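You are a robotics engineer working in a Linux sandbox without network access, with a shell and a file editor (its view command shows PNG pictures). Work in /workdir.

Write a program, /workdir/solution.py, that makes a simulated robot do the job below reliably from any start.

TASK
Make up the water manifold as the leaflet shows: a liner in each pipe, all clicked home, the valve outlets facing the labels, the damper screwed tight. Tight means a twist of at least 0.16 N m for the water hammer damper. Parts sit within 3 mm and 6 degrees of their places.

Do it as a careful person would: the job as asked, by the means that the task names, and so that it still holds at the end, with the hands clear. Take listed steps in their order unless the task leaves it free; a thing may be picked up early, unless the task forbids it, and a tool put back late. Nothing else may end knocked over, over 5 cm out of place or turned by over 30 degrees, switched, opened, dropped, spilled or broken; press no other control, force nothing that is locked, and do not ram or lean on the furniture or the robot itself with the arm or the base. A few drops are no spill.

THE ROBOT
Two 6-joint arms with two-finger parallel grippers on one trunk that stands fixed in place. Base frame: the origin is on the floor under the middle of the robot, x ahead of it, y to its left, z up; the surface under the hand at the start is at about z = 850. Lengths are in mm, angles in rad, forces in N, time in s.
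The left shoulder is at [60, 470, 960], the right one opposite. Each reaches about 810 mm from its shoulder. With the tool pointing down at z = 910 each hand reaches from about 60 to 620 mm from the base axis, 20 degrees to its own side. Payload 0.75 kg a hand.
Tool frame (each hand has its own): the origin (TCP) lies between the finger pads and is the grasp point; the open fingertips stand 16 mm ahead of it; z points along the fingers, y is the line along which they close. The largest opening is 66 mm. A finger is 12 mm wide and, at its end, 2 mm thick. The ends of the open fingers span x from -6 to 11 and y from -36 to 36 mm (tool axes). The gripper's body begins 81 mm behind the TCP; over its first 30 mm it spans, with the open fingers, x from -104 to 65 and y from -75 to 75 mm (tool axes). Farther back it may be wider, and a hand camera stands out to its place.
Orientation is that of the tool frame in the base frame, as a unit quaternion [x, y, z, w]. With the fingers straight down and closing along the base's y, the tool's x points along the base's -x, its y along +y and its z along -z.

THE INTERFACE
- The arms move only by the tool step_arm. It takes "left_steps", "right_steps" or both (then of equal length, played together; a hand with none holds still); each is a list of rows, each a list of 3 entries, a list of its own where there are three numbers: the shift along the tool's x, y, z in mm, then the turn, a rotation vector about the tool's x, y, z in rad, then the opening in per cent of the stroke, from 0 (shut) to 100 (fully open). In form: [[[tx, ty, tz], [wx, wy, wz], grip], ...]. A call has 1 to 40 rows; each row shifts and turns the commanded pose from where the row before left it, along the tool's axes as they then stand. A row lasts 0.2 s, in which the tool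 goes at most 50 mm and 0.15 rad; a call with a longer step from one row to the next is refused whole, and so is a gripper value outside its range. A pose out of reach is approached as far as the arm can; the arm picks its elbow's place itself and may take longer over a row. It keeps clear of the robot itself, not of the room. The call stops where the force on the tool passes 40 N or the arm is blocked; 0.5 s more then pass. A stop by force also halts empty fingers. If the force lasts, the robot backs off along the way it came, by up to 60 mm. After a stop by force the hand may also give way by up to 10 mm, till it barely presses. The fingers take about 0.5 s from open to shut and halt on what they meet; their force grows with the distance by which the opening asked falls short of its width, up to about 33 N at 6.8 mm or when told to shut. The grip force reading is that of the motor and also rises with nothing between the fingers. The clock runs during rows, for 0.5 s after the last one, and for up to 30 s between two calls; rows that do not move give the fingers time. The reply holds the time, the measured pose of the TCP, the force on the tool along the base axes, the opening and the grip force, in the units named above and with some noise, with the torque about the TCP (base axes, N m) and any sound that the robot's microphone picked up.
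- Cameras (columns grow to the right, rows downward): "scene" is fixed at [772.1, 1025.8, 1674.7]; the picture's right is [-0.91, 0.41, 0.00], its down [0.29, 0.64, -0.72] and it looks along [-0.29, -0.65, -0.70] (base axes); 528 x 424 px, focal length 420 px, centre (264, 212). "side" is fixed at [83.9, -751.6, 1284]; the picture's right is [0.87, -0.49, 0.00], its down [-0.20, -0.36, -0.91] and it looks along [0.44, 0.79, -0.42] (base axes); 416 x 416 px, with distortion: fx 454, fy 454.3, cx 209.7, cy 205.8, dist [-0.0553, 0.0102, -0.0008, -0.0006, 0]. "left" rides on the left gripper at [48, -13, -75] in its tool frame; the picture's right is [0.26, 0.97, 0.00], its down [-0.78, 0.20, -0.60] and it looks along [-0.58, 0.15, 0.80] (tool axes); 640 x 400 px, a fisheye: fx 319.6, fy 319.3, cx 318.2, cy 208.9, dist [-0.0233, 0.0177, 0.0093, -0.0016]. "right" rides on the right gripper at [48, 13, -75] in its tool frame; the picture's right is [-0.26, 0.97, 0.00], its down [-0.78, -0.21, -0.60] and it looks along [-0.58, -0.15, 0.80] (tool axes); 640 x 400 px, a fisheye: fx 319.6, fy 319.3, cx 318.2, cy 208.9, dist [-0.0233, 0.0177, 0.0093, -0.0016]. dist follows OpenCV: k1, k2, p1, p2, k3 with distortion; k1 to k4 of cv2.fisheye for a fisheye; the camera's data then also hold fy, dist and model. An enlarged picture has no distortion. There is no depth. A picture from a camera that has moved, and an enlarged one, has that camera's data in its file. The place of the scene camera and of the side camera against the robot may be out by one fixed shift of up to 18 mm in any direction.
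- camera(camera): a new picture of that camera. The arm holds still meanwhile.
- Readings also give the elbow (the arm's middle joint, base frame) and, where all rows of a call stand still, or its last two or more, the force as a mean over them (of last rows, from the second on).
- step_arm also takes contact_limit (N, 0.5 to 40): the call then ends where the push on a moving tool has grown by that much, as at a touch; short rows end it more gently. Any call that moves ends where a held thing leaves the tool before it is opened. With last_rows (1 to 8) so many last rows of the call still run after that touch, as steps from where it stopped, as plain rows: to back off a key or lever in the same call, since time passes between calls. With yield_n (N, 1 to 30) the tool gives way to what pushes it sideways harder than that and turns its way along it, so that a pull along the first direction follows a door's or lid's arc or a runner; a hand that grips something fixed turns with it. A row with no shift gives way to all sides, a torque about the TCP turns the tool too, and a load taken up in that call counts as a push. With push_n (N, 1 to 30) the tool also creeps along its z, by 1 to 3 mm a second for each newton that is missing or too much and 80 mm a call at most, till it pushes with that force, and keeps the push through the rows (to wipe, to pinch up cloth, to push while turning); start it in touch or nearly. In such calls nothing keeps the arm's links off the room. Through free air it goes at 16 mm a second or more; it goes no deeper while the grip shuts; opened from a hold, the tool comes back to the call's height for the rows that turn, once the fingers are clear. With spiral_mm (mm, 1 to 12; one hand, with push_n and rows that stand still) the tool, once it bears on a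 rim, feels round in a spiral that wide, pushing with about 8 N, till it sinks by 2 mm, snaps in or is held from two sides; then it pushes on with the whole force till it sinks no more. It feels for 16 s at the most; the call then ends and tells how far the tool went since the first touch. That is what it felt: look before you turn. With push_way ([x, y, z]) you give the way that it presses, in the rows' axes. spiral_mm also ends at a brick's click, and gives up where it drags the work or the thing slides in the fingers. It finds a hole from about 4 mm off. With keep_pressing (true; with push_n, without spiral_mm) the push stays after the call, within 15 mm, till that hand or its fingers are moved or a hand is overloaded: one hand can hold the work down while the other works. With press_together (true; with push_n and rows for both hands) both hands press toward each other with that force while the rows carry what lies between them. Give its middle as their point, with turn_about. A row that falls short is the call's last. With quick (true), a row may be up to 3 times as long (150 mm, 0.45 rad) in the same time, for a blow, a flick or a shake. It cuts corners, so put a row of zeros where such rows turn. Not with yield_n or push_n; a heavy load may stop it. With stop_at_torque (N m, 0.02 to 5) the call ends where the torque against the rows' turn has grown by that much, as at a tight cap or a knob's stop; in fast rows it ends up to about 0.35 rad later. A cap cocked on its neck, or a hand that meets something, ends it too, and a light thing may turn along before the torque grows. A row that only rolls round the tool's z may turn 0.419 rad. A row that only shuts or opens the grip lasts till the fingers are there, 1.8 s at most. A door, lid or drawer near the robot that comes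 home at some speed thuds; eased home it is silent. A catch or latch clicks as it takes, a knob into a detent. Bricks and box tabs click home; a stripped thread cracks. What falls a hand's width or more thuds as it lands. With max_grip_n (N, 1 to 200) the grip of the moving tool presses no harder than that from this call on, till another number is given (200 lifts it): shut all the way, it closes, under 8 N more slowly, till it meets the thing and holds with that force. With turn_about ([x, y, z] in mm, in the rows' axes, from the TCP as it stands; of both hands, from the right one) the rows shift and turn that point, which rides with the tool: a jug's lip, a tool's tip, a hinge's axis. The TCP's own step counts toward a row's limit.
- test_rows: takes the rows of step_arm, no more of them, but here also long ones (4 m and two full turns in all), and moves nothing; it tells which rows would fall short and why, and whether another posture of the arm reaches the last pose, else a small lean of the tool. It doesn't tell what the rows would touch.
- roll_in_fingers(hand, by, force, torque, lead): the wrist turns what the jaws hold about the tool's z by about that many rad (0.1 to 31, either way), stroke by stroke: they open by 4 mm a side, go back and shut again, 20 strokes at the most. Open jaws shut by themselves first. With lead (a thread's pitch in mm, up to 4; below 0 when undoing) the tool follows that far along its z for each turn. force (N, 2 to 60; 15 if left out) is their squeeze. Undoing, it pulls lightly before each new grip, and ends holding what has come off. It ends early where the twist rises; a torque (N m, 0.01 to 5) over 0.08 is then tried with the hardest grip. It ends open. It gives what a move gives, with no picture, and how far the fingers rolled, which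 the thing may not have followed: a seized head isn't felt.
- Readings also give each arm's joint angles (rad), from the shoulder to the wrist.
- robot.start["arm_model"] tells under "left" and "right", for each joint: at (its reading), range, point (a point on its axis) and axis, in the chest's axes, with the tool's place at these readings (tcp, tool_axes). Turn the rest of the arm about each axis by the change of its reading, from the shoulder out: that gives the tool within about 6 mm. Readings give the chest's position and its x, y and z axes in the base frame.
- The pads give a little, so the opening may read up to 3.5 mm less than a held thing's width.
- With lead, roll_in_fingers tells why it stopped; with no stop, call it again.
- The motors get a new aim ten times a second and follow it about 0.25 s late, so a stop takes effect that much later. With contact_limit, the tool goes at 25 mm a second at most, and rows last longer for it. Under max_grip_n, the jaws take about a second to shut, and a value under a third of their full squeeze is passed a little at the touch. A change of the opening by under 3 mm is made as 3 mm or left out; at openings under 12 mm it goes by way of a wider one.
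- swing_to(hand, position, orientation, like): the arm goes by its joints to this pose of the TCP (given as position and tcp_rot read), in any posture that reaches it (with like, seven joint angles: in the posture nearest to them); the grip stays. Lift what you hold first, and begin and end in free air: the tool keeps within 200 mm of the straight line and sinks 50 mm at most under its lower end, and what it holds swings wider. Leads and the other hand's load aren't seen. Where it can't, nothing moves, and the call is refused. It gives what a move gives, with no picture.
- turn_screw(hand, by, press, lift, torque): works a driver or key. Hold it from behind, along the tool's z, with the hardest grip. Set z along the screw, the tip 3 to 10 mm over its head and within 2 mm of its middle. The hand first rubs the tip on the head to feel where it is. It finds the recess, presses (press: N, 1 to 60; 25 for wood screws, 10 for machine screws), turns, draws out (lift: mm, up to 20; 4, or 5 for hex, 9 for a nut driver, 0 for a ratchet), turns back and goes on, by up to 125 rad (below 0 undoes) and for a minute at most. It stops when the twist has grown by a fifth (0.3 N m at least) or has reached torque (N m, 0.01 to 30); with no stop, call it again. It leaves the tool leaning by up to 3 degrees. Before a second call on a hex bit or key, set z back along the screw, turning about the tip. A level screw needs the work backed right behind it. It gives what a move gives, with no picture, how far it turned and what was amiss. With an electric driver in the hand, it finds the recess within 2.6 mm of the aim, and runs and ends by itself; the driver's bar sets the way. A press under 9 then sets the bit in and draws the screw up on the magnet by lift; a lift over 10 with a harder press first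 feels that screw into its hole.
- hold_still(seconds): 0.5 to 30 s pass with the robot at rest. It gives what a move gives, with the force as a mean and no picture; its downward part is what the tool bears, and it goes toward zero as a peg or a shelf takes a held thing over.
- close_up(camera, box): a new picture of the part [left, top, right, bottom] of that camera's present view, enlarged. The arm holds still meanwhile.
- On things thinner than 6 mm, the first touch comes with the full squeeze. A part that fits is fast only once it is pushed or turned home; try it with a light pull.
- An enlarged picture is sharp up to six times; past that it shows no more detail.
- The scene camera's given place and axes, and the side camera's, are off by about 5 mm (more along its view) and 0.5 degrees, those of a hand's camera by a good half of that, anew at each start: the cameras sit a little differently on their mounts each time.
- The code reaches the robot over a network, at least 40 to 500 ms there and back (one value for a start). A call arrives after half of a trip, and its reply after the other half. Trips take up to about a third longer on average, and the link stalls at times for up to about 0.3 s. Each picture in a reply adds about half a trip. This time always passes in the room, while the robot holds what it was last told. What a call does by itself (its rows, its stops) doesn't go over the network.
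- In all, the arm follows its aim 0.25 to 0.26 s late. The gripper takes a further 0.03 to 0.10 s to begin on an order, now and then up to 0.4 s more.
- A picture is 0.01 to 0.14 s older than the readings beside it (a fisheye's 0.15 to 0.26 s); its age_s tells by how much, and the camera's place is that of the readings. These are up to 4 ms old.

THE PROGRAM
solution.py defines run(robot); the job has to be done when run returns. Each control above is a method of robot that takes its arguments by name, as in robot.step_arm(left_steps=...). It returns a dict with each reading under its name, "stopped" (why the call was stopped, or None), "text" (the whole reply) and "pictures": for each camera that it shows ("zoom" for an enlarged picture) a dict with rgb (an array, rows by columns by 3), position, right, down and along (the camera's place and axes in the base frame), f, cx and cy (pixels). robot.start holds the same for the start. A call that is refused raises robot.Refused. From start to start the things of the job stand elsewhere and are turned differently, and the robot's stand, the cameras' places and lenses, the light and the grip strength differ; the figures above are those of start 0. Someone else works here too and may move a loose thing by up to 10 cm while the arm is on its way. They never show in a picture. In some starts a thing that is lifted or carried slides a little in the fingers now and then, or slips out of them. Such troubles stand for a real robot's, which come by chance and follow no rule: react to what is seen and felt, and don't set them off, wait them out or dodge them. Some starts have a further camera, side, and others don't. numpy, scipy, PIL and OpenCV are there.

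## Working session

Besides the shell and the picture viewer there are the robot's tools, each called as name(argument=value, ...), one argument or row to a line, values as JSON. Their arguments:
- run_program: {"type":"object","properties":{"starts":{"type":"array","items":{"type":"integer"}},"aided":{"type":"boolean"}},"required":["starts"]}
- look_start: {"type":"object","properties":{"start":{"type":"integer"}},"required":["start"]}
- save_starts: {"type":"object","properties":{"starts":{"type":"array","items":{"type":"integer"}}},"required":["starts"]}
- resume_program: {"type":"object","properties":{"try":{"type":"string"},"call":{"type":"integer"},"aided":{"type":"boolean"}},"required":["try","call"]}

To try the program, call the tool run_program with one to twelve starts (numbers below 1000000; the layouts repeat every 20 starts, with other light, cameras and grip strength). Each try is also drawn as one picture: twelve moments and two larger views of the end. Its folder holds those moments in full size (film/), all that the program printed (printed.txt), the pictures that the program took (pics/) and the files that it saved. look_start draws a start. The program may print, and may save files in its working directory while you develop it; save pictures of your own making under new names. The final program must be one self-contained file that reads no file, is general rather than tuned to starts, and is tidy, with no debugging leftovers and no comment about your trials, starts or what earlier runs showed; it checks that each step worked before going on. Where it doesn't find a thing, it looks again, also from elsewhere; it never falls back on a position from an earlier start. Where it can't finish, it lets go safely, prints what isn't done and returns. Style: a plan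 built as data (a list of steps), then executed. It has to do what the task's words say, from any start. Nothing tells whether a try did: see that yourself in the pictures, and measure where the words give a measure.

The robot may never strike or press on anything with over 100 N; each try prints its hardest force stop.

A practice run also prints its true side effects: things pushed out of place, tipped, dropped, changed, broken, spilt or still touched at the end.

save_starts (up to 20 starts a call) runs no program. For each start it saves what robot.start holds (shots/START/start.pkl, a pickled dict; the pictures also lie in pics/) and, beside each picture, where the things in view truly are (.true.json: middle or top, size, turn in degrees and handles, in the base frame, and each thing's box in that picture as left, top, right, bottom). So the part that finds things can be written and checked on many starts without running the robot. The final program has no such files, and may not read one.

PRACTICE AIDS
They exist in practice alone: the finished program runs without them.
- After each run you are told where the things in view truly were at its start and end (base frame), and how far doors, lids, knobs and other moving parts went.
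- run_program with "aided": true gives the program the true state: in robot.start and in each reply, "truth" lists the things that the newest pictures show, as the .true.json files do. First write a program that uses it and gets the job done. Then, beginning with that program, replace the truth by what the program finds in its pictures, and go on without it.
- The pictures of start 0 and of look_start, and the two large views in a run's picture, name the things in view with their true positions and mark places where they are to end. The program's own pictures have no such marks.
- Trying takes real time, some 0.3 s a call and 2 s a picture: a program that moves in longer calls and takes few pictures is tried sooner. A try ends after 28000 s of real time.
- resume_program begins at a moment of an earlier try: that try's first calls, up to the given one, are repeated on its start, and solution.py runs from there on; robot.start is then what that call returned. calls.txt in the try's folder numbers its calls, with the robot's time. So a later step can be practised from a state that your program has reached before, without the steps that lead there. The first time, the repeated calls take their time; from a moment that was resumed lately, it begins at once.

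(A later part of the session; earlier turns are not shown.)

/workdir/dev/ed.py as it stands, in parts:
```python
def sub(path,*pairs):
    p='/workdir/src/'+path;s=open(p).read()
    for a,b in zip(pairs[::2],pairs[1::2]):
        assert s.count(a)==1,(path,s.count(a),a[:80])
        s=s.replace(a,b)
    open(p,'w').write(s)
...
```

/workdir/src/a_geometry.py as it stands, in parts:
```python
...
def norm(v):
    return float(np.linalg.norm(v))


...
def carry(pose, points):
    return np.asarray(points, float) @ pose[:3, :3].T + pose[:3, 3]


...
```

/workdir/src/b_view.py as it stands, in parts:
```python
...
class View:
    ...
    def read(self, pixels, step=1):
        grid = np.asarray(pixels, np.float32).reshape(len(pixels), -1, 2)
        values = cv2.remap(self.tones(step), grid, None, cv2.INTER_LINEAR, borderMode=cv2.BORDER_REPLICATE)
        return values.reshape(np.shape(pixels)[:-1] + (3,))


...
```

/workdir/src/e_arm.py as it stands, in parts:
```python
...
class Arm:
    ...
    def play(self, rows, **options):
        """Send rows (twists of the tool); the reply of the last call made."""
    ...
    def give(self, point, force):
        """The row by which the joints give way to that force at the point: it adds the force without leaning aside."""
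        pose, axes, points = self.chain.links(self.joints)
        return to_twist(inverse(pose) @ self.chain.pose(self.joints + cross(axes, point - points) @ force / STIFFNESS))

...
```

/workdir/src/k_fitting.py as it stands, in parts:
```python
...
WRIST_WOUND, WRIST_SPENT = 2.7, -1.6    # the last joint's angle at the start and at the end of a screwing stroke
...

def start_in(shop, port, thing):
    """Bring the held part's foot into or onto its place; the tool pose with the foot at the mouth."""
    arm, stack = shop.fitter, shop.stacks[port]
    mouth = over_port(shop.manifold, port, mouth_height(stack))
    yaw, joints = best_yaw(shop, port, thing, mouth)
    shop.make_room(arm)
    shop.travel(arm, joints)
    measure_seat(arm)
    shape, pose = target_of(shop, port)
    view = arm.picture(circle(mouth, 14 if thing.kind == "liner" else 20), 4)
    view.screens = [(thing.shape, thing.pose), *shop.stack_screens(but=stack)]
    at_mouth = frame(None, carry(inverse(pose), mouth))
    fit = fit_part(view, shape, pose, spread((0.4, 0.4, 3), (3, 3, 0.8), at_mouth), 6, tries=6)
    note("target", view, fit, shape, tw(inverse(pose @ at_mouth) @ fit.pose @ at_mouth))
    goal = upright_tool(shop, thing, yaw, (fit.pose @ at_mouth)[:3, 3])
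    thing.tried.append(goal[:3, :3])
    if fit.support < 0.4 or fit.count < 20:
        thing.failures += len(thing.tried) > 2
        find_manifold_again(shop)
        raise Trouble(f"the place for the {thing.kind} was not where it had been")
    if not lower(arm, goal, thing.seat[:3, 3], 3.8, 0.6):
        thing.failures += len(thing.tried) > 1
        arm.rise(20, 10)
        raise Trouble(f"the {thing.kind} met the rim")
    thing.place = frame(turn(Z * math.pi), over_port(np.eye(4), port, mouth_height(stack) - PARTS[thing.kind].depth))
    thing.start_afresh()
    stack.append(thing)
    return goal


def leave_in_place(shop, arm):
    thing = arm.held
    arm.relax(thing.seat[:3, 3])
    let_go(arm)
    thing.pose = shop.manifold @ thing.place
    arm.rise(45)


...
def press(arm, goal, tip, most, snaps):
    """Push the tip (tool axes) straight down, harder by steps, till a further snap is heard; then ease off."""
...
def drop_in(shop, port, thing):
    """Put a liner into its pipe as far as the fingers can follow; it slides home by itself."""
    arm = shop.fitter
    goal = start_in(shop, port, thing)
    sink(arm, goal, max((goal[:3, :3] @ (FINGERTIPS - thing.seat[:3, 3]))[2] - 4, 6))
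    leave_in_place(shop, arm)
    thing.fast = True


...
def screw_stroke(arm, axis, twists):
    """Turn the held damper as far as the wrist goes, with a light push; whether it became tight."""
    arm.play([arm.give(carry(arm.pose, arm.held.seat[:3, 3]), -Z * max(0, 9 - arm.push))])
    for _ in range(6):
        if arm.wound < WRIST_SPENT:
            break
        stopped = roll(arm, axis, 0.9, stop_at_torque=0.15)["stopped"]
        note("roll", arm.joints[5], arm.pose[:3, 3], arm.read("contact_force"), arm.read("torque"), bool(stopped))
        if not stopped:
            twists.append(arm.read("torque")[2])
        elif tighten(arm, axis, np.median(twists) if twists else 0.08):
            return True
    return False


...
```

```bash
cd /workdir && cat src/e_arm.py src/z_plan.py
```

```text
# ---------------------------------------------------------------- one arm

STROKE = 66.0
STILL = np.zeros(6)
TOUCH = 13.0        # a push that grows by this much is a touch, not the joints' friction
STIFFNESS = vec(43, 265, 227, 10, 37, 10) * 1000    # of the soft joints, N mm a radian


class Arm:
    """An arm with its camera. Poses are true ones: the readings corrected by the calibration."""

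    def __init__(self, robot, side, readings):
        self.robot, self.side, self.readings = robot, side, readings
        self.chain = Chain(robot.start, side)
        self.handed = -np.sign(self.chain.axes[5] @ self.chain.tool[:3, 2])     # the last joint's sense, counterclockwise
        self.offsets = np.zeros(6)      # true joint angles less the read ones
        self.twist = np.zeros(6)        # true seat of the camera against the told one
        self.lens = robot.start["pictures"][side]
        self.seat = inverse(self.told) @ View(self.lens).told
        self.grip = 100.0               # the opening asked for, in per cent
        self.wood = None                # tone of the bench in this camera
        self.held = None
        self.held_width = 0.0
        self.snaps = 0                  # heard so far while this arm moved
        self.fell_short = False         # its last call asked for a pose out of reach

    def read(self, name):
        return self.readings[f"{self.side}_{name}"]

    def call(self, control, **arguments):
        try:
            reply = getattr(self.robot, control)(**arguments)
        except self.robot.Refused as refusal:
            raise Trouble(f"the {self.side} arm refused: {refusal}") from refusal
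        self.readings.update({k: v for k, v in reply.items() if k != "pictures"})
        self.snaps += any(line.startswith("heard") and "snap" in line for line in reply["text"].splitlines())
        self.fell_short = "out of reach" in reply["text"]
        return reply

    @property
    def told(self):
        return frame(Rotation.from_quat(self.read("tcp_rot")).as_matrix(), self.read("position"))

    @property
    def told_joints(self):
        return np.array(self.read("joint angles"))[Chain.JOINTS]

    @property
    def joints(self):
        return self.told_joints + self.offsets

    @property
    def wound(self):
        """How far the last joint stands counterclockwise of its middle, seen along the fingers."""
        return self.handed * self.joints[5]

    @property
    def pose(self):
        return self.correction(self.told_joints) @ self.told

    @property
    def opening(self):
        return self.read("opening")

    @property
    def push(self):
        """The upward force on the tool, the joints' friction included."""
        return self.read("contact_force")[2]

    @property
    def mount(self):
        return self.seat @ from_twist(self.twist)

    def still_holds(self):
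        return self.opening > 0.55 * self.held_width

    def load_points(self):
        return [] if self.held is None else [carry(self.held.seat, self.held.shape.skin[0][::7])]

    def points_at(self, joints, body):
        """Where the body's points (tool axes) and the forearm would be at these joint angles."""
        pose, _, points = self.chain.links(joints)
        forearm = np.linspace(points[2], points[4], 12)[:, None] + 40 * np.array([X, -X, Y, -Y, -Z])
        return np.vstack([carry(pose, body), forearm.reshape(-1, 3)])

    def correction(self, told_joints):
        return self.chain.pose(told_joints + self.offsets) @ inverse(self.chain.pose(told_joints))

    def reach(self, goal):
        """Joint angles for the goal with the elbow up and the wrist bent, clear of the joints' ends, or None."""
        joints = self.chain.guess(goal)
        if joints is None or not self.comfortable(joints):
            return None
        return joints

    def comfortable(self, joints):
        inside = np.all((joints > self.chain.low + 0.12) & (joints < self.chain.high - 0.12))
        return bool(inside and joints[2] > 0.42 and joints[4] > 0.22)

    def strain(self, joints):
        """A cost for postures in which the arm is stretched or its wrist is far from the middle of its range."""
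        return (0.25 * abs(joints[4] - 1.2) + 0.1 * abs(joints[3]) + 0.05 * abs(joints[5]) + max(0, abs(joints[5]) - 2.6)
                + 1.5 * max(0, 0.85 - joints[2]) + max(0, 0.5 - joints[4]))

    def ladder(self, joints, height):
        """Joint angles straight up from the given ones, 18 mm apart; at the end of its reach the hand leans out."""
        pose, rungs, lean = self.chain.pose(joints), [joints], 0.0
        across = unit(cross(pose[:3, 3] - self.chain.points[1], Z))
        while len(rungs) * 18 < height + 18 and lean < 45 * DEG:
            goal = frame(turn(across * lean) @ pose[:3, :3], pose[:3, 3] + Z * min(18 * len(rungs), height))
            higher = self.chain.solve(goal, rungs[-1])
            if higher is None or higher[2] < min(0.42, joints[2]):
                lean += 3 * DEG
            elif higher[4] < 0.1:
                break
            else:
                rungs.append(higher)
        return rungs

    # -- pictures

    def lens_view(self, tool=None):
        """The wide view's geometry with the tool at the given pose."""
        view = View(self.lens, (self.pose if tool is None else tool) @ self.mount)
        view.hand = (view.pose @ inverse(self.mount), self.opening)
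        return view

    def place_view(self, view):
        view.pose = self.correction(view.joints) @ view.told @ from_twist(self.twist)
        view.hand = (view.pose @ inverse(self.mount), view.opening)
        return view

    def picture(self, points=None, border=0.0):
        """A wide picture, or an enlarged one of the given points and border mm around them."""
        if points is None:
            picture = self.call("camera", camera=self.side)["pictures"][self.side]
        else:
            lens = self.lens_view()
            pixels = lens.project(points)
            border = max(border * lens.scale_at(np.mean(points, 0)), 24 - np.ptp(pixels, axis=0).max() / 2)
            low = np.clip(pixels.min(0) - border, 0, lens.size - 40)
            high = np.clip(pixels.max(0) + border, low + 40, lens.size)
            picture = self.call("close_up", camera=self.side, box=[int(v) for v in (*low, *high)])["pictures"]["zoom"]
        view = View(picture)
        view.arm, view.joints, view.opening = self, self.told_joints, self.opening
        return self.place_view(view)

    # -- motion

    def play(self, rows, **options):
        """Send rows (twists of the tool); the reply of the last call made."""
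        steps = []
        for row in rows:
            count = 1 + int(max(norm(row[3:]) / 49, norm(row[:3]) / (0.149 if row[[0, 1, 3, 4, 5]].any() else 0.4)))
            steps += [[(row[3:] / count).tolist(), (row[:3] / count).tolist(), self.grip]] * count
        for first in range(0, len(steps), 40):
            reply = self.call("step_arm", **{f"{self.side}_steps": steps[first:first + 40]}, **options)
            if reply["stopped"]:
                break
        return reply

    def rows_through(self, waypoints, speed):
        """Rows that take the arm by its joints through the waypoints, starting and ending gently."""
        here, joints = self.told, self.told_joints
        error = here @ inverse(self.chain.pose(joints))
        path = [joints] + [w - self.offsets for w in waypoints]
        legs = [np.linspace(a, b, 2 + int(np.abs(b - a).max() / 0.02))[:-1] for a, b in zip(path, path[1:])]
        dense = np.vstack(legs + [path[-1]])
        poses = [error @ self.chain.pose(q) for q in dense]
        steps = np.array([to_twist(inverse(a) @ b) for a, b in zip(poses, poses[1:])])
        effort = np.maximum(np.linalg.norm(steps[:, 3:], axis=1) / speed, np.linalg.norm(steps[:, :3], axis=1) / 0.135)
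        along = np.r_[0, np.cumsum(effort + 1e-9)]
        count = math.ceil(along[-1] + (1 if along[-1] > 1 else 0))
        shares = np.r_[0.5, np.ones(count - 2), 0.5] if count > 2 else np.ones(count)
        marks = np.cumsum(shares) / shares.sum() * along[-1]
        stops = [here] + [error @ self.chain.pose([np.interp(m, along, column) for column in dense.T]) for m in marks]
        return [to_twist(inverse(a) @ b) for a, b in zip(stops, stops[1:])]

    def follow(self, waypoints, speed):
        """Go through what should be free air."""
        if waypoints and self.play(self.rows_through(waypoints, speed) + [STILL])["stopped"]:
            raise Trouble(f"the {self.side} hand was stopped on its way")

    def line_to(self, goal):
        """Waypoints along the straight line to the goal."""
        start, joints, waypoints = self.pose, self.joints, []
        for share in np.linspace(0, 1, 2 + int(norm(goal[:3, 3] - start[:3, 3]) / 12))[1:]:
            joints = self.chain.solve(blend(start, goal, share), joints)
            if joints is None:
                raise Trouble(f"the {self.side} hand does not reach that far")
            waypoints.append(joints)
        return waypoints

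    def glide(self, goal, speed=25.0):
        self.follow(self.line_to(goal), speed)

    def rise(self, height, speed=20.0):
        self.follow(self.ladder(self.joints, height)[1:], speed)

    def miss(self, goal):
        return to_twist(inverse(self.pose) @ goal)

    def settle(self, goal, tolerance=1.0, tries=4):
        """Make up for what the soft joints fall short of the goal, without bearing down on anything.

        Gives the least distance, along the fingers, by which the hand stood back from the goal meanwhile.
        """
        aim, least = goal, self.miss(goal)[5]
        for _ in range(tries):
            row = self.miss(aim)
            if self.push > 9:
                aim = shifted(aim, Z * max(0, self.pose[2, 3] + 0.5 - aim[2, 3]))
                row = np.r_[0, 0, 0, self.pose[2, :3] * (self.push - 4) / 2]
            elif norm(row[3:]) < tolerance and norm(row[:3]) < 0.8 * DEG:
                break
            if self.play([row / max(1, norm(row[3:]) / 10)])["stopped"]:
                raise Trouble(f"the {self.side} hand was stopped")
            least = min(least, self.miss(goal)[5])
        return least

    def approach(self, goal):
        """Go to the goal slowly enough to stop at a touch; whether it was reached."""
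        for limit in TOUCH + vec(0, 3, 6):
            if not self.play(self.rows_through(self.line_to(goal), 8) + [STILL], contact_limit=limit)["stopped"]:
                break
            note("touch", self.miss(goal)[3:], self.read("contact_force"), self.read("torque"))
        for _ in range(3):
            if self.settle(goal, tries=7) > 3.5 or self.miss(goal)[5] < 3.5:
                break
        if self.fell_short and norm(self.miss(goal)[3:]) > 3.5:
            raise Trouble(f"the {self.side} hand does not reach that far")
        return self.miss(goal)[5] < 3.5

    def give(self, point, force):
        """The row by which the joints give way to that force at the point: it adds the force without leaning aside."""
        pose, axes, points = self.chain.links(self.joints)
        return to_twist(inverse(pose) @ self.chain.pose(self.joints + cross(axes, point - points) @ force / STIFFNESS))

    def relax(self, tip, force=-1.0):
        """Press down with the tip (tool axes) by no more than about that force."""
        if self.push > force + 4:
            self.play([self.give(carry(self.pose, tip), Z * (self.push - force))])

    def aim_opening(self, width):
        self.grip = float(np.clip(100 * width / STROKE, 0, 100))

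    def set_opening(self, width):
        self.aim_opening(width)
        self.play([STILL])


# ---------------------------------------------------------------- the plan

@dataclass(frozen=True)
class Step:
    part: str
    port: str
    action: object = press_on
    remedy: object = push_home      # for a part that is in its place but not yet home

    def __str__(self):
        return f"{self.part} on the {self.port} port"


# The leaflet's stages in their order; within a stage, in the order that leaves the hand most room.
PLAN = [
    Step("damper", "damper", screw_in, screw_home),
    Step("long pipe", "washer"),
    Step("short pipe", "sink"),
    Step("short pipe", "dishes"),
    Step("pipe stub", "spare"),
    Step("liner", "sink", drop_in),
    Step("liner", "washer", drop_in),
    Step("liner", "dishes", drop_in),
    Step("liner", "spare", drop_in),
    Step("stop end", "spare"),
    Step("valve", "sink"),
    Step("valve", "dishes"),
    Step("valve", "washer"),
    Step("blue wheel", "sink"),
    Step("yellow wheel", "dishes"),
    Step("green wheel", "washer"),
]
LAST_CHECK = list({step.port: step for step in PLAN}.values())      # the top part of each port, once more


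def take_stock(shop):
    """After a trouble: let go of a part that is in its place, and find out whether any other is still held."""
    for arm in shop.arms:
        if arm.held is not None and arm.held.place is not None:
            leave_in_place(shop, arm)
        elif arm.held is not None:
            arm.play([STILL] * 3)
            if not arm.still_holds():
                shop.lose(arm.held)
                arm.set_opening(arm.held_width + SPARE)


def attempt(title, work, times):
    """Do some work, with new attempts after a trouble."""
    for _ in range(times):
        try:
            return work()
        except TROUBLES as trouble:
            print(f"{title}: {trouble}")
            note("TROUBLE", str(title), repr(trouble), __import__("traceback").format_exc()[-300:] * (not isinstance(trouble, Trouble)))
    raise Lost(f"{times} attempts failed at: {title}")


def carry_out(shop, step):
    """Do one step, unless an earlier attempt has done it, and check it."""
    stack = shop.stacks[step.port]
    take_stock(shop)
    choose_fitter(shop, step.port)
    if not stack or stack[-1].kind != step.part:
        step.action(shop, step.port, bring(shop, step.part))
    check(shop, step)


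def stand_down(shop):
    """Put down what is held and take the hands away."""
    for arm in shop.arms:
        try:
            take_stock(shop)
            if arm.held is not None:
                set_down(shop, arm)
            shop.park(arm)
        except (Lost, *TROUBLES) as trouble:
            print(f"the {arm.side} hand could not be put away: {trouble}")


def run(robot):
    shop, todo = Workshop(robot), PLAN + LAST_CHECK
    try:
        attempt("finding the manifold", lambda: calibrate(shop), 3)
        attempt("finding the parts", lambda: survey(shop, Counter(step.part for step in PLAN)), 3)
        while todo:
            note("STEP", str(todo[0]), shop.left.readings["clock"], checkpoint(shop, len(PLAN + LAST_CHECK) - len(todo)))
            attempt(todo[0], lambda: carry_out(shop, todo[0]), 12)
            todo.pop(0)
    except Lost as trouble:
        print(f"stopped: {trouble}")
    stand_down(shop)
    print("not done: " + "; ".join(map(str, todo[:-len(LAST_CHECK)] or todo[:1])) if todo else "all steps are done")
```

```bash
cd /workdir && cat dev/sol_first.py; echo ------; cat dev/sol_dev.py; echo -----; cat dev/lib.py; echo ----; cat dev/build.py; cat dev/n.sh dev/m.sh; grep -n "def lower" -A42 src/j_handling.py
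```

```text
import sys; sys.path.insert(0,'/workdir/dev')
import lib
def run(robot):
    del lib.PLAN[1:]; del lib.LAST_CHECK[:]
    wanted=lib.Counter
    full=lib.Counter({'damper':1,'long pipe':1,'short pipe':2,'pipe stub':1,'liner':4,'stop end':1,'valve':3,'blue wheel':1,'yellow wheel':1,'green wheel':1})
    lib.Counter=lambda _:full
    lib.run(robot)
------
import sys; sys.path.insert(0,'/workdir/dev')
from lib import *
-----
"""loads the sources as one module; note() is the development log"""
import glob as _g, pickle as _p, os as _o, time as _t
for _f in sorted(_g.glob('/workdir/src/*.py')):
    exec(compile(open(_f).read(),_f,'exec'),globals())
np.set_printoptions(linewidth=200,suppress=True,precision=2)
_N=[0]
def pack(v):
    d={k:x for k,x in v.__dict__.items() if k not in('blurred','arm','rgb','screens')}
    d['jpg']=cv2.imencode('.jpg',v.rgb[:,:,::-1],[cv2.IMWRITE_JPEG_QUALITY,96])[1];d['side']=v.arm.side if hasattr(v,'arm') else None;d['wood']=getattr(getattr(v,'arm',None),'wood',None)
    return d
class _A: pass
def unpack(d):
    v=View.__new__(View);v.__dict__.update(d);v.rgb=np.ascontiguousarray(cv2.imdecode(d['jpg'],1)[:,:,::-1]);v.blurred={};v.screens=[];v.arm=_A();v.arm.side=d['side'];v.arm.wood=d['wood'];return v
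def note(tag,*items):
    _N[0]+=1;out=[];txt=[]
    for i in items:
        if isinstance(i,View): out.append(pack(i));txt.append('view')
        elif isinstance(i,Shape): out.append(i);txt.append('')
        elif isinstance(i,Fit): out.append(i.__dict__);txt.append(f'fit {i.support:.2f}/{i.count:.0f}')
        else: out.append(i);txt.append(str(i) if not isinstance(i,float) else f'{i:.2f}')
    with open('notes.pkl','ab') as f: _p.dump((_N[0],tag,out),f)
    with open('notes.txt','a') as f: print(_N[0],tag,*[t[:300].replace('\n',' ') for t in txt],file=f)
def notes(d,*tags):
    out=[]
    with open(d+'/notes.pkl','rb') as f:
        while True:
            try: n,tag,items=_p.load(f)
            except EOFError: return out
            if not tags or tag in tags:
                out.append((n,tag,[unpack(i) if isinstance(i,dict) and 'jpg' in i else Fit(**i) if isinstance(i,dict) and 'support' in i else i for i in items]))
def tw(M): return to_twist(M)*[57.3,57.3,57.3,1,1,1]
def overlay(v,shape,pose,im=None,col=(255,0,255)):
    im=np.ascontiguousarray(v.rgb[:,:,::-1]).copy() if im is None else im
    for u in Outline(v,shape,pose).pixels:
        cv2.circle(im,(int(round(u[0]*16)),int(round(u[1]*16))),14,col,-1,cv2.LINE_AA,4)
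    return im

_call=Arm.call
CALLS=[0]
def _counted(self,control,**a):
    r=_call(self,control,**a);CALLS[0]+=1
    if control not in('camera','close_up','test_rows'):
        t=r['text'];extra=[l for l in t.split('\n') if not l.startswith(('left_','right_','chest','clock','left joints','right joints','stops so far'))]
        with open('moves.txt','a') as f: print(CALLS[0],self.side,control,{k:v for k,v in a.items() if not k.endswith('steps')},len(a.get(self.side+'_steps',[])),'t',r.get('clock'),self.pose[:3,3],'F',r.get(self.side+'_contact_force'),'op',r.get(self.side+'_opening'),r.get(self.side+'_grasp_force'),'STOP '+str(r['stopped']) if r['stopped'] else '',' | '.join(extra)[:400],file=f)
    return r
Arm.call=_counted
def checkpoint(w,name):
    rb=w.left.robot
    for a in w.arms: a.robot=None
    _p.dump((CALLS[0],w),open(f'cp_{name}.pkl','wb'))
    for a in w.arms: a.robot=rb
    return f'cp {name} call {CALLS[0]}'
def restore(robot,path):
    CALLS[0],w=_p.load(open(path,'rb'))
    for a in w.arms: a.robot=robot
    if robot is not None: w.left.readings.update({k:v for k,v in robot.start.items() if k not in('pictures',)})
    return w
def resume(robot,d,n,upto=99):
    shop=restore(robot,f'/workdir/runs/{d}/cp_{n}.pkl')
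    try:
        P=PLAN+LAST_CHECK
        for i in range(n,min(upto,len(P))):
            note("STEP",str(P[i]),shop.left.readings["clock"],checkpoint(shop,i));attempt(P[i],lambda:carry_out(shop,P[i]),12)
    except (Trouble,Lost) as t: print('stopped',t)
    stand_down(shop)
----
"""concatenate the sources into one file without the development log"""
import glob,re,sys
text=''.join(open(f).read() for f in sorted(glob.glob('/workdir/src/*.py')))
lines=[l for l in text.split('\n') if not re.match(r'\s*note\(',l)]
text='\n'.join(lines)
assert 'note(' not in text and 'checkpoint' not in text
compile(text,'solution.py','exec')
open(sys.argv[1] if len(sys.argv)>1 else '/workdir/solution.py','w').write(text)
print(len(lines),'lines')
#!/bin/bash
# n.sh RUN from to : notes without the bulk
awk -v a=${2:-0} -v b=${3:-99999} '$1>=a && $1<=b' /workdir/runs/$1/notes.txt | grep -v " tile \| sight \| lower \| roll \| press \| ease \| tighten " | sed 's/np.float64//g; s/  */ /g' | cut -c1-${4:-190}
#!/bin/bash
awk -v a=${2:-0} -v b=${3:-99999} '$1>=a && $1<=b' /workdir/runs/$1/moves.txt | sed 's/step_arm {} //; s/  */ /g' | cut -c1-${4:-220}
404:def lower(arm, goal, tip, depth, tolerance):
405-    """Come down on the goal and feel on past it; whether the tip (tool axes) went that much deeper unhindered."""
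406-    level = carry(goal, tip)
407-    arm.glide(shifted(goal, Z * 13), 15)
408-    friction, waits = arm.push, 0
409-    for _ in range(40):
410-        off = carry(arm.pose, tip) - level
411-        note("lower", off, arm.read("contact_force"), arm.miss(goal)[:3] / DEG)
412-        if off[2] < -depth:
413-            return norm(off[:2]) < tolerance + 2.5
414-        if off[2] > 6.5:
415-            friction = max(friction, min(arm.push, 14))
416-        if arm.push > max(friction, 3) + 6.5:
417-            return False
418-        waiting = -0.5 < off[2] < 5 and norm(off[:2]) > tolerance * (1 + waits / 8) and waits < 12
419-        waits += waiting
420-        shift = -off * (1, 1, 0) * (0.7 if off[2] > -1 else 0.3) - Z * (0 if waiting else 2.2)
421-        slant = arm.miss(goal)[:3] * 0.7 * (np.abs(arm.miss(goal)[:3]) > 0.7 * DEG)
422-        if arm.play([np.r_[slant, shift @ arm.pose[:3, :3] - cross(slant, tip)]])["stopped"]:
423-            raise Trouble(f"the {arm.side} hand was stopped")
424-    return False
425-
426-
427-def bring(shop, kind):
428-    """Get a part of that kind into the fitter's hand, held by its top."""
429-    for _ in range(9):
430-        arm = next((arm for arm in shop.arms if arm.held is not None), None)
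431-        if arm is None:
432-            pick(shop, kind)
433-            continue
434-        thing, pitch = arm.held, pitch_in_hand(arm.held)
435-        if thing.failures < 2:
436-            if arm is shop.fitter and pitch < (12 if kind == "damper" else 35) * DEG:
437-                return thing
438-            if style_of(pitch) in (("side",) if arm is shop.fitter else ("side", "foot")):
439-                meeting = plan_meeting(shop, arm, "foot" if arm is shop.fitter else "top")
440-                if meeting is not None:
441-                    hand_over(shop, arm, meeting)
442-                    continue
443-        set_down(shop, arm)
444-    raise Trouble(f"the {kind} could not be taken by its top")
```

```bash
cd /workdir && for r in 033_start44 033_start41 033_start47; do echo == $r; grep -E " roll | tighten | regrip | lower " runs/$r/notes.txt | awk '{print}' | head -75 | sed 's/np.float64//g; s/  */ /g' | cut -c1-150 | awk 'NR>8' | head -52; done
```

```text
== 033_start44
83 lower [0.89 0.36 2.04] [6.0, -5.6, 0.9] [-0.15 0.03 0.46]
84 lower [0.89 0.38 1.94] [8.8, -9.2, 2.4] [-0.15 0.03 0.46]
85 lower [0.2 0.76 1.13] [10.2, -10.2, 2.2] [0.01 0.2 0.46]
86 lower [ 0.89 0.13 -0.45] [8.9, -9.9, 2.8] [-0.15 0.03 0.47]
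87 lower [ 0.2 0.93 -2.77] [9.7, -12.2, 3.1] [0.01 0.2 0.56]
88 lower [ 0.5 0.83 -3.58] [9.3, -9.9, 1.9] [0.09 0.11 0.56]
89 lower [-0.31 0.19 -6.97] [11.2, -12.2, 5.4] [0.1 0.11 0.5 ]
90 roll 1.51 [428.64 80.32 988.57] [12.2, -11.6, 7.5] [0.49, 0.47, 0.06] False
91 roll 0.60 [427.08 80.62 988.53] [-6.6, 6.6, -9.0] [-0.13, -0.33, 0.06] False
92 roll -0.30 [424.97 81.08 988.36] [2.4, -1.1, -2.1] [0.2, 0.12, 0.01] False
93 roll -1.20 [425.33 80.94 988.21] [-6.0, 6.4, -8.8] [-0.14, -0.05, 0.04] False
94 roll -2.10 [425.27 80.32 987.6 ] [-6.7, 6.4, -9.1] [-0.06, -0.22, 0.07] False
95 regrip view fit 0.92/110 damper [-5.79 -1.24 -2.49] [-5.79 -1.24 5.51]
97 roll 1.82 [423.94 79.91 981.25] [0.1, 0.7, -0.2] [-0.17, 0.16, 0.04] False
98 roll 0.92 [423.44 80.49 980.93] [-0.3, 0.7, 0.7] [-0.33, -0.13, 0.05] False
99 roll 0.03 [423.66 80.88 980.74] [-2.4, 2.7, -0.9] [-0.46, 0.11, 0.05] False
100 roll -0.88 [424.16 80.99 980.52] [-0.5, 1.3, -0.5] [-0.11, 0.36, 0.09] False
101 roll -1.78 [424.25 80.71 980.41] [5.5, -5.2, 0.5] [0.37, 0.4, 0.07] False
102 regrip view fit 0.93/106 damper [-0.12 -0.18 -0.94] [-5.91 -1.42 4.57]
104 roll 1.80 [424.34 79.99 977.8 ] [-4.3, 4.4, 1.8] [0.01, 0.23, 0.05] False
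105 roll 0.90 [424.44 80.3 977.49] [-4.3, 4.8, 1.4] [-0.06, 0.03, 0.02] False
106 roll -0.00 [424.34 80.59 977.18] [-4.1, 5.1, 0.1] [-0.08, 0.04, 0.05] False
107 roll -0.90 [424.56 80.58 977.01] [-5.4, 7.2, -0.4] [-0.15, 0.32, 0.03] False
108 roll -1.80 [424.64 80.27 976.68] [-3.1, 4.8, -0.1] [0.01, 0.16, 0.06] False
109 regrip view fit 0.94/109 damper [-0.04 -0.12 -1.11] [-5.95 -1.54 3.45]
111 roll 1.80 [424.87 81.5 978.1 ] [3.7, -3.8, 5.5] [0.25, 0.14, 0.06] False
112 roll 0.90 [425.26 80.38 977.92] [7.9, -7.1, 8.4] [0.32, 0.25, 0.05] False
113 roll -0.00 [424.56 79.6 977.74] [4.4, -4.5, 2.8] [-0.16, 0.09, 0.06] False
114 roll -0.91 [423.54 79.28 977.53] [-1.6, 0.9, 0.8] [-0.24, -0.04, 0.07] False
115 roll -1.81 [423.04 79.69 977.21] [0.2, -1.2, 2.9] [-0.02, 0.05, 0.0] False
116 regrip view fit 0.93/108 damper [-0.48 0.19 -1.49] [-6.43 -1.35 1.96]
118 roll 1.80 [424.19 83.03 970.06] [4.9, -5.2, 4.2] [0.23, 0.02, 0.1] False
119 roll 0.89 [423.37 81.16 969.87] [2.1, -3.0, 2.0] [0.03, -0.07, 0.11] False
120 roll -0.01 [421.83 78.88 969.56] [0.4, -1.7, -0.1] [-0.1, -0.43, 0.04] False
121 roll -0.91 [419.29 77.97 969.33] [2.3, -4.4, 5.2] [-0.11, -0.53, 0.06] False
122 roll -1.81 [417.1 79.18 968.99] [2.2, -5.0, 8.4] [-0.31, -0.19, 0.03] False
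123 regrip view fit 0.92/110 damper [-4.07 0.61 -1. ] [-10.5 -0.74 0.96]
125 roll 1.80 [419.66 82.01 974.54] [11.8, -11.9, 9.2] [0.3, 0.42, 0.05] False
126 roll 0.90 [420.36 81.22 974.37] [11.7, -11.4, 5.0] [0.14, 0.15, 0.04] False
127 roll 0.06 [419.24 80.16 974.37] [6.1, -6.5, 4.8] [0.18, 0.13, -0.34] True
128 tighten 0.06 0.06 0.05
129 tighten 0.05 0.31 0.05
130 tighten 0.01 0.34 0.05
131 tighten -0.03 0.37 0.05
143 lower [ 0.4 0.32 12.44] [8.5, -5.4, 1.4] [0.07 0.03 0.33]
144 lower [-0.14 0.84 10.94] [11.9, -6.1, 4.8] [ 0.18 -0.09 0.36]
145 lower [0.3 0.23 9.24] [11.5, -4.9, 4.7] [0.05 0.02 0.46]
146 lower [-0.44 -0.29 6.46] [13.0, -5.4, 3.6] [ 0.16 -0.09 0.49]
147 lower [-0.2 -0.12 5.23] [10.4, -6.2, 4.6] [0.05 0.02 0.48]
148 lower [-0.43 -0.64 3.17] [11.4, -5.3, 3.6] [ 0.03 -0.1 0.6 ]
149 lower [-0.53 -0.63 3.17] [9.3, -5.2, 3.0] [ 0.03 -0.1 0.6 ]
150 lower [-0.62 -0.65 3.27] [8.8, -3.9, 1.4] [ 0.04 -0.09 0.49]
== 033_start41
76 lower [-0.3 0.66 -3.32] [6.0, -8.2, 1.8] [0.41 0.35 0.01]
77 lower [-0.57 0.37 -6.94] [3.5, -5.2, 0.8] [0.42 0.34 0.02]
78 roll 1.66 [336.34 56.02 992.15] [2.5, -2.6, 7.7] [-0.02, -0.12, 0.07] False
79 roll 0.76 [335.86 58.43 991.68] [2.9, -5.8, 9.2] [0.25, -0.03, 0.1] False
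80 roll -0.15 [337.01 60.14 991.27] [0.5, -1.5, 1.3] [0.16, -0.51, 0.03] False
81 roll -1.05 [339.13 60.25 991.18] [2.1, -3.9, 2.4] [0.22, 0.21, 0.08] False
82 roll -1.95 [340.6 58.6 990.7] [0.0, -0.3, 0.3] [0.32, 0.11, 0.03] False
83 regrip view fit 0.95/105 damper [ 0.01 -0.86 -1.5 ] [ 0.01 -0.86 6.5 ]
85 roll 1.81 [338.19 58.27 982.05] [-0.5, 0.2, 3.3] [0.05, 0.24, 0.04] False
86 roll 0.91 [338.18 58.04 981.75] [-0.9, 3.7, -0.7] [-0.09, -0.08, 0.05] False
87 roll 0.01 [337.97 57.81 981.44] [4.2, -6.3, 6.0] [0.15, 0.19, 0.06] False
88 roll -0.89 [337.88 57.81 981.14] [2.8, -5.9, 6.6] [0.18, 0.47, 0.06] False
89 roll -1.79 [338.12 57.91 980.84] [5.7, -8.7, 10.5] [0.28, 0.36, 0.06] False
90 regrip view fit 0.96/104 damper [ 0.16 0.19 -1.5 ] [ 0.17 -0.67 5. ]
92 roll 1.81 [339. 59.03 981.95] [-3.4, 5.9, 4.3] [-0.05, 0.11, 0.05] False
93 roll 0.90 [339.6 58.08 981.62] [3.8, -3.8, 6.7] [0.36, 0.22, 0.06] False
94 roll 0.01 [338.79 56.9 981.41] [4.0, -3.6, 7.0] [-0.15, 0.35, 0.06] False
95 roll -0.90 [337.74 56.54 981.12] [1.4, -1.7, 6.7] [0.0, 0.21, 0.03] False
96 roll -1.80 [336.84 57.3 980.94] [-3.7, 3.5, 2.7] [-0.19, -0.06, 0.04] False
97 regrip view fit 0.94/106 damper [ 0.16 0.01 -1.36] [ 0.33 -0.66 3.64]
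99 roll 1.80 [338.48 58.41 978.88] [2.8, -5.7, 6.6] [0.36, 0.35, 0.08] False
100 roll 0.90 [338.34 58.19 978.55] [2.1, -4.4, 1.9] [0.11, 0.22, 0.07] False
101 roll 0.00 [337.85 57.91 978.24] [0.6, -3.6, -0.3] [0.15, -0.1, 0.01] False
102 roll -0.90 [337.35 57.57 977.86] [0.6, -1.2, -0.1] [-0.15, 0.26, 0.04] False
103 roll -1.80 [337.15 57.77 977.57] [-0.9, -0.7, 2.7] [0.1, 0.17, 0.08] False
104 regrip view fit 0.96/105 damper [-0.61 0.22 -1.31] [-0.28 -0.44 2.33]
106 roll 1.80 [338.95 59.52 974.63] [7.6, -9.3, 2.7] [0.21, 0.11, 0.08] False
107 roll 0.89 [337.84 58.24 974.12] [8.1, -11.5, 3.6] [0.44, 0.11, 0.06] False
108 roll -0.00 [335.34 56.77 973.82] [2.9, -7.1, -0.6] [0.01, -0.24, 0.07] False
109 roll -0.90 [333.11 56.4 973.55] [3.3, -6.2, 3.3] [-0.03, -0.29, 0.02] False
110 roll -1.80 [332.02 57.7 973.44] [-3.2, 2.7, -0.3] [-0.34, -0.3, 0.07] False
111 regrip view fit 0.95/108 damper [-3.8 0.52 -1.32] [-4.08 0.08 1.01]
113 roll 1.80 [334.89 59.58 977.72] [7.1, -10.5, 11.1] [0.36, 0.52, 0.06] False
114 roll 0.90 [334.54 58.83 977.51] [-1.4, 1.3, -0.2] [0.15, -0.02, 0.05] False
115 roll 0.04 [333.22 57.45 977.12] [-3.8, 5.7, 0.4] [-0.08, -0.22, -0.39] True
116 tighten 0.04 0.05 0.06
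117 tighten 0.02 0.35 0.06
118 tighten -0.02 0.38 0.06
119 tighten -0.04 0.54 0.06
131 lower [0.69 1.23 6.19] [9.0, -6.5, 2.3] [ 0.74 -0.73 0.06]
132 lower [-1.55 -0.77 3.98] [5.8, -5.1, 0.3] [-0. -0.55 0.21]
133 lower [-1.87 -0.45 4.17] [2.5, -1.7, -1.8] [ 0. -0.55 0.21]
134 lower [-2.35 0.24 4.38] [-1.8, 1.4, -3.5] [ 0.13 -0.55 0.23]
135 lower [-1.14 0.32 5.87] [-3.8, 1.8, -3.7] [-0. -0.55 0.2 ]
136 lower [-0.84 0.21 5.96] [-4.4, 3.6, -2.7] [-0.12 -0.55 0.19]
137 lower [ 0.8 -0.9 5.73] [-2.6, 1.5, -0.3] [-0.34 -0.2 0.05]
138 lower [ 2.86 -1.24 4.81] [1.9, -1.8, 3.6] [-0.58 0.02 0.02]
139 lower [ 1.94 -0.73 2.73] [3.7, -2.4, 3.0] [-0.47 -0.09 0.05]
140 lower [ 1.22 -0.16 1.94] [4.9, -4.0, 4.0] [-0.36 -0.2 0.18]
141 lower [0.73 0.42 1.44] [5.3, -4.1, 2.1] [-0.24 -0.31 0.2 ]
142 lower [ 0.9 0.72 -0.46] [5.5, -2.8, 2.9] [-0.24 -0.31 0.21]
143 lower [ 0.06 0.44 -1.44] [6.2, -4.7, 3.7] [-0.25 -0.44 0.21]
== 033_start47
69 lower [ 0.56 -0.14 0.16] [9.7, -15.6, 3.3] [0.24 0.21 0.15]
70 lower [ 0.76 -0.54 -1.84] [9.5, -16.7, 2.6] [0.24 0.21 0.16]
71 lower [-0.3 0.47 -6.03] [10.7, -17.9, 2.4] [0.34 0.45 0.29]
72 roll 1.71 [344.09 6.48 993.65] [8.4, -14.3, 7.8] [0.32, 0.45, 0.08] False
73 roll 0.81 [344.17 6.18 993.26] [6.8, -11.4, 5.7] [0.5, 0.04, 0.05] False
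74 roll -0.09 [343.9 5.73 992.79] [8.5, -13.4, 5.5] [0.53, -0.35, 0.04] False
75 roll -1.00 [341.74 6.14 992.82] [-6.3, 9.4, -4.8] [-0.21, -0.41, 0.04] False
76 roll -1.89 [340.27 6.54 992.74] [-3.5, 4.4, 0.2] [0.13, -0.1, 0.05] False
77 regrip view fit 0.96/107 damper [-3.16 0.09 -2.51] [-3.16 0.09 5.49]
79 roll 1.82 [339.53 6.65 978.78] [1.5, -3.8, 1.0] [0.28, 0.52, 0.06] False
80 roll 0.92 [338.94 6.16 978.69] [0.4, -1.8, 0.7] [-0.11, 0.0, 0.02] False
81 roll 0.02 [338.64 5.95 978.5 ] [3.8, -6.8, 1.7] [-0.14, 0.26, 0.04] False
82 roll -0.89 [338.35 6.28 978.28] [3.7, -5.5, 1.2] [-0.17, 0.18, 0.05] False
83 roll -1.79 [338.34 6.65 977.98] [8.6, -13.8, 8.2] [0.22, 0.12, 0.07] False
84 regrip view fit 0.97/105 damper [-3.99 -0.17 -0.58] [-7.16 -0.07 4.9 ]
86 roll 1.80 [336.32 6.48 981.3 ] [1.5, -0.9, 9.8] [-0.17, 0.05, 0.04] False
87 roll 0.91 [336.12 6.46 980.9 ] [1.5, 0.6, 8.3] [-0.33, 0.11, 0.01] False
88 roll 0.00 [336.21 6.67 980.59] [-2.3, 4.9, 7.3] [-0.49, 0.09, 0.04] False
89 roll -0.89 [336.31 6.87 980.08] [5.1, -8.8, 13.9] [0.09, 0.42, 0.03] False
90 roll -1.79 [336.41 6.65 979.89] [0.0, 0.7, 8.3] [-0.23, 0.04, 0.04] False
91 regrip view fit 0.94/106 damper [-0.34 0.1 -1.2 ] [-7.5 0.03 3.7 ]
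93 roll 1.79 [336.99 7.24 975.41] [0.7, 0.9, 7.3] [-0.14, -0.25, 0.07] False
94 roll 0.89 [337.1 6.76 975.11] [0.9, -0.4, 5.9] [-0.31, 0.08, 0.05] False
95 roll -0.00 [336.89 6.14 974.73] [7.4, -11.0, 14.6] [-0.06, 0.43, 0.05] False
96 roll -0.91 [336.39 6.04 974.52] [5.1, -8.1, 12.7] [-0.15, 0.16, 0.04] False
97 roll -1.81 [335.9 6.45 974.32] [-5.2, 8.8, 4.1] [-0.54, -0.25, 0.02] False
98 regrip view fit 0.94/107 damper [ 0.13 -0.15 -1.16] [-7.36 -0.13 2.54]
100 roll 1.80 [335.91 6.33 974.78] [0.3, -1.4, 2.3] [-0.04, -0.15, 0.07] False
101 roll 0.90 [335.92 6.64 974.56] [0.8, -1.3, 3.9] [-0.2, -0.1, 0.08] False
102 roll 0.00 [336.2 7.13 974.25] [1.0, -0.6, 4.2] [0.11, -0.01, 0.02] False
103 roll -0.90 [336.93 7.22 973.88] [8.2, -11.3, 10.8] [0.39, 0.42, 0.06] False
104 roll -1.80 [337.1 6.83 973.64] [1.9, -2.5, 0.9] [0.51, 0.27, 0.09] False
105 regrip view fit 0.95/106 damper [-0.09 0.05 -1.14] [-7.45 -0.08 1.41]
107 roll 1.80 [336.61 6.74 974.06] [6.5, -10.8, 8.4] [0.39, 0.22, 0.06] False
108 roll 0.90 [336.6 6.63 973.86] [-1.0, 0.8, 0.6] [-0.05, 0.23, 0.06] False
109 roll 0.01 [336.61 6.54 973.45] [5.5, -8.9, 9.9] [0.2, 0.29, 0.18] False
110 roll -0.43 [336.52 6.85 973.34] [2.7, -3.1, 3.8] [0.12, 0.02, -0.24] True
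111 tighten -0.43 0.11 0.05
112 tighten -0.45 0.24 0.05
113 tighten -0.49 0.28 0.05
114 tighten -0.54 0.34 0.05
115 tighten -0.58 0.29 0.05
127 lower [-0.02 1.47 3.58] [8.7, -7.3, 4.3] [ 0.57 -1.21 -0.08]
128 lower [-1.83 -0.93 3.87] [7.8, -8.2, 3.5] [ 0.46 -0.54 -0.19]
129 lower [-1.37 -0.6 3.84] [5.0, -3.8, 0.9] [ 0.46 -0.42 -0.18]
130 lower [-1.15 -0.19 3.95] [3.5, -4.1, 0.2] [ 0.45 -0.42 -0.07]
131 lower [-0.64 0.31 4.04] [5.3, -5.2, 1.5] [ 0.45 -0.42 -0.07]
132 lower [0.96 0.27 3.94] [5.6, -4.6, 3.5] [ 0.33 -0.19 -0.07]
133 lower [0.87 0.28 3.24] [6.4, -5.9, 2.9] [ 0.33 -0.19 -0.07]
134 lower [0.88 0.17 1.04] [8.1, -5.9, 3.3] [ 0.33 -0.19 -0.05]
135 lower [ 0.87 0.06 -0.55] [7.2, -5.8, 2.6] [ 0.22 -0.19 -0.17]
136 lower [ 0.14 0.42 -4.35] [8.2, -6.6, 3.3] [ 0.32 -0.3 0.1 ]
```

```bash
cd /workdir && cp -r src src_034 && cat dev/ed.py && python3 - <<'E'
import sys; sys.path.insert(0,'dev')
from ed import *
sub('src/k_fitting.py' if False else 'k_fitting.py' if False else 'src/k_fitting.py',
'''    arm.play([arm.give(carry(arm.pose, arm.held.seat[:3, 3]), -Z * max(0, 9 - arm.push))])
    for _ in range(6):
        if arm.wound < WRIST_SPENT:
            break
''','''    for _ in range(6):
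        if arm.wound < WRIST_SPENT:
            break
        excess = arm.read("contact_force") - Z * 9
        if norm(excess) > 4:
            arm.play([arm.give(carry(arm.pose, arm.held.seat[:3, 3]), 0.7 * excess)])
''',
'''    start_in(shop, port, thing)
    screw_stroke(shop.fitter, thing.seat, [])
    leave_in_place(shop, shop.fitter)
''','''    arm = shop.fitter
    press(arm, start_in(shop, port, thing), thing.seat[:3, 3], 14, arm.snaps)
    screw_stroke(arm, thing.seat, [])
    leave_in_place(shop, arm)
''')
E
diff -r src src_034
```

```text
def sub(path,*pairs):
    p='/workdir/src/'+path;s=open(p).read()
    for a,b in zip(pairs[::2],pairs[1::2]):
        assert s.count(a)==1,(path,s.count(a),a[:80])
        s=s.replace(a,b)
    open(p,'w').write(s)
def between(path,a,b,new):
    p='/workdir/src/'+path;s=open(p).read()
    i=s.index(a);j=s.index(b,i+1) if b else len(s)
    open(p,'w').write(s[:i]+new+s[j:])Traceback (most recent call last):
  File "<stdin>", line 3, in <module>
  File "/workdir/dev/ed.py", line 2, in sub
    p='/workdir/src/'+path;s=open(p).read()
                             ~~~~^^^
FileNotFoundError: [Errno 2] No such file or directory: '/workdir/src/src/k_fitting.py'
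```

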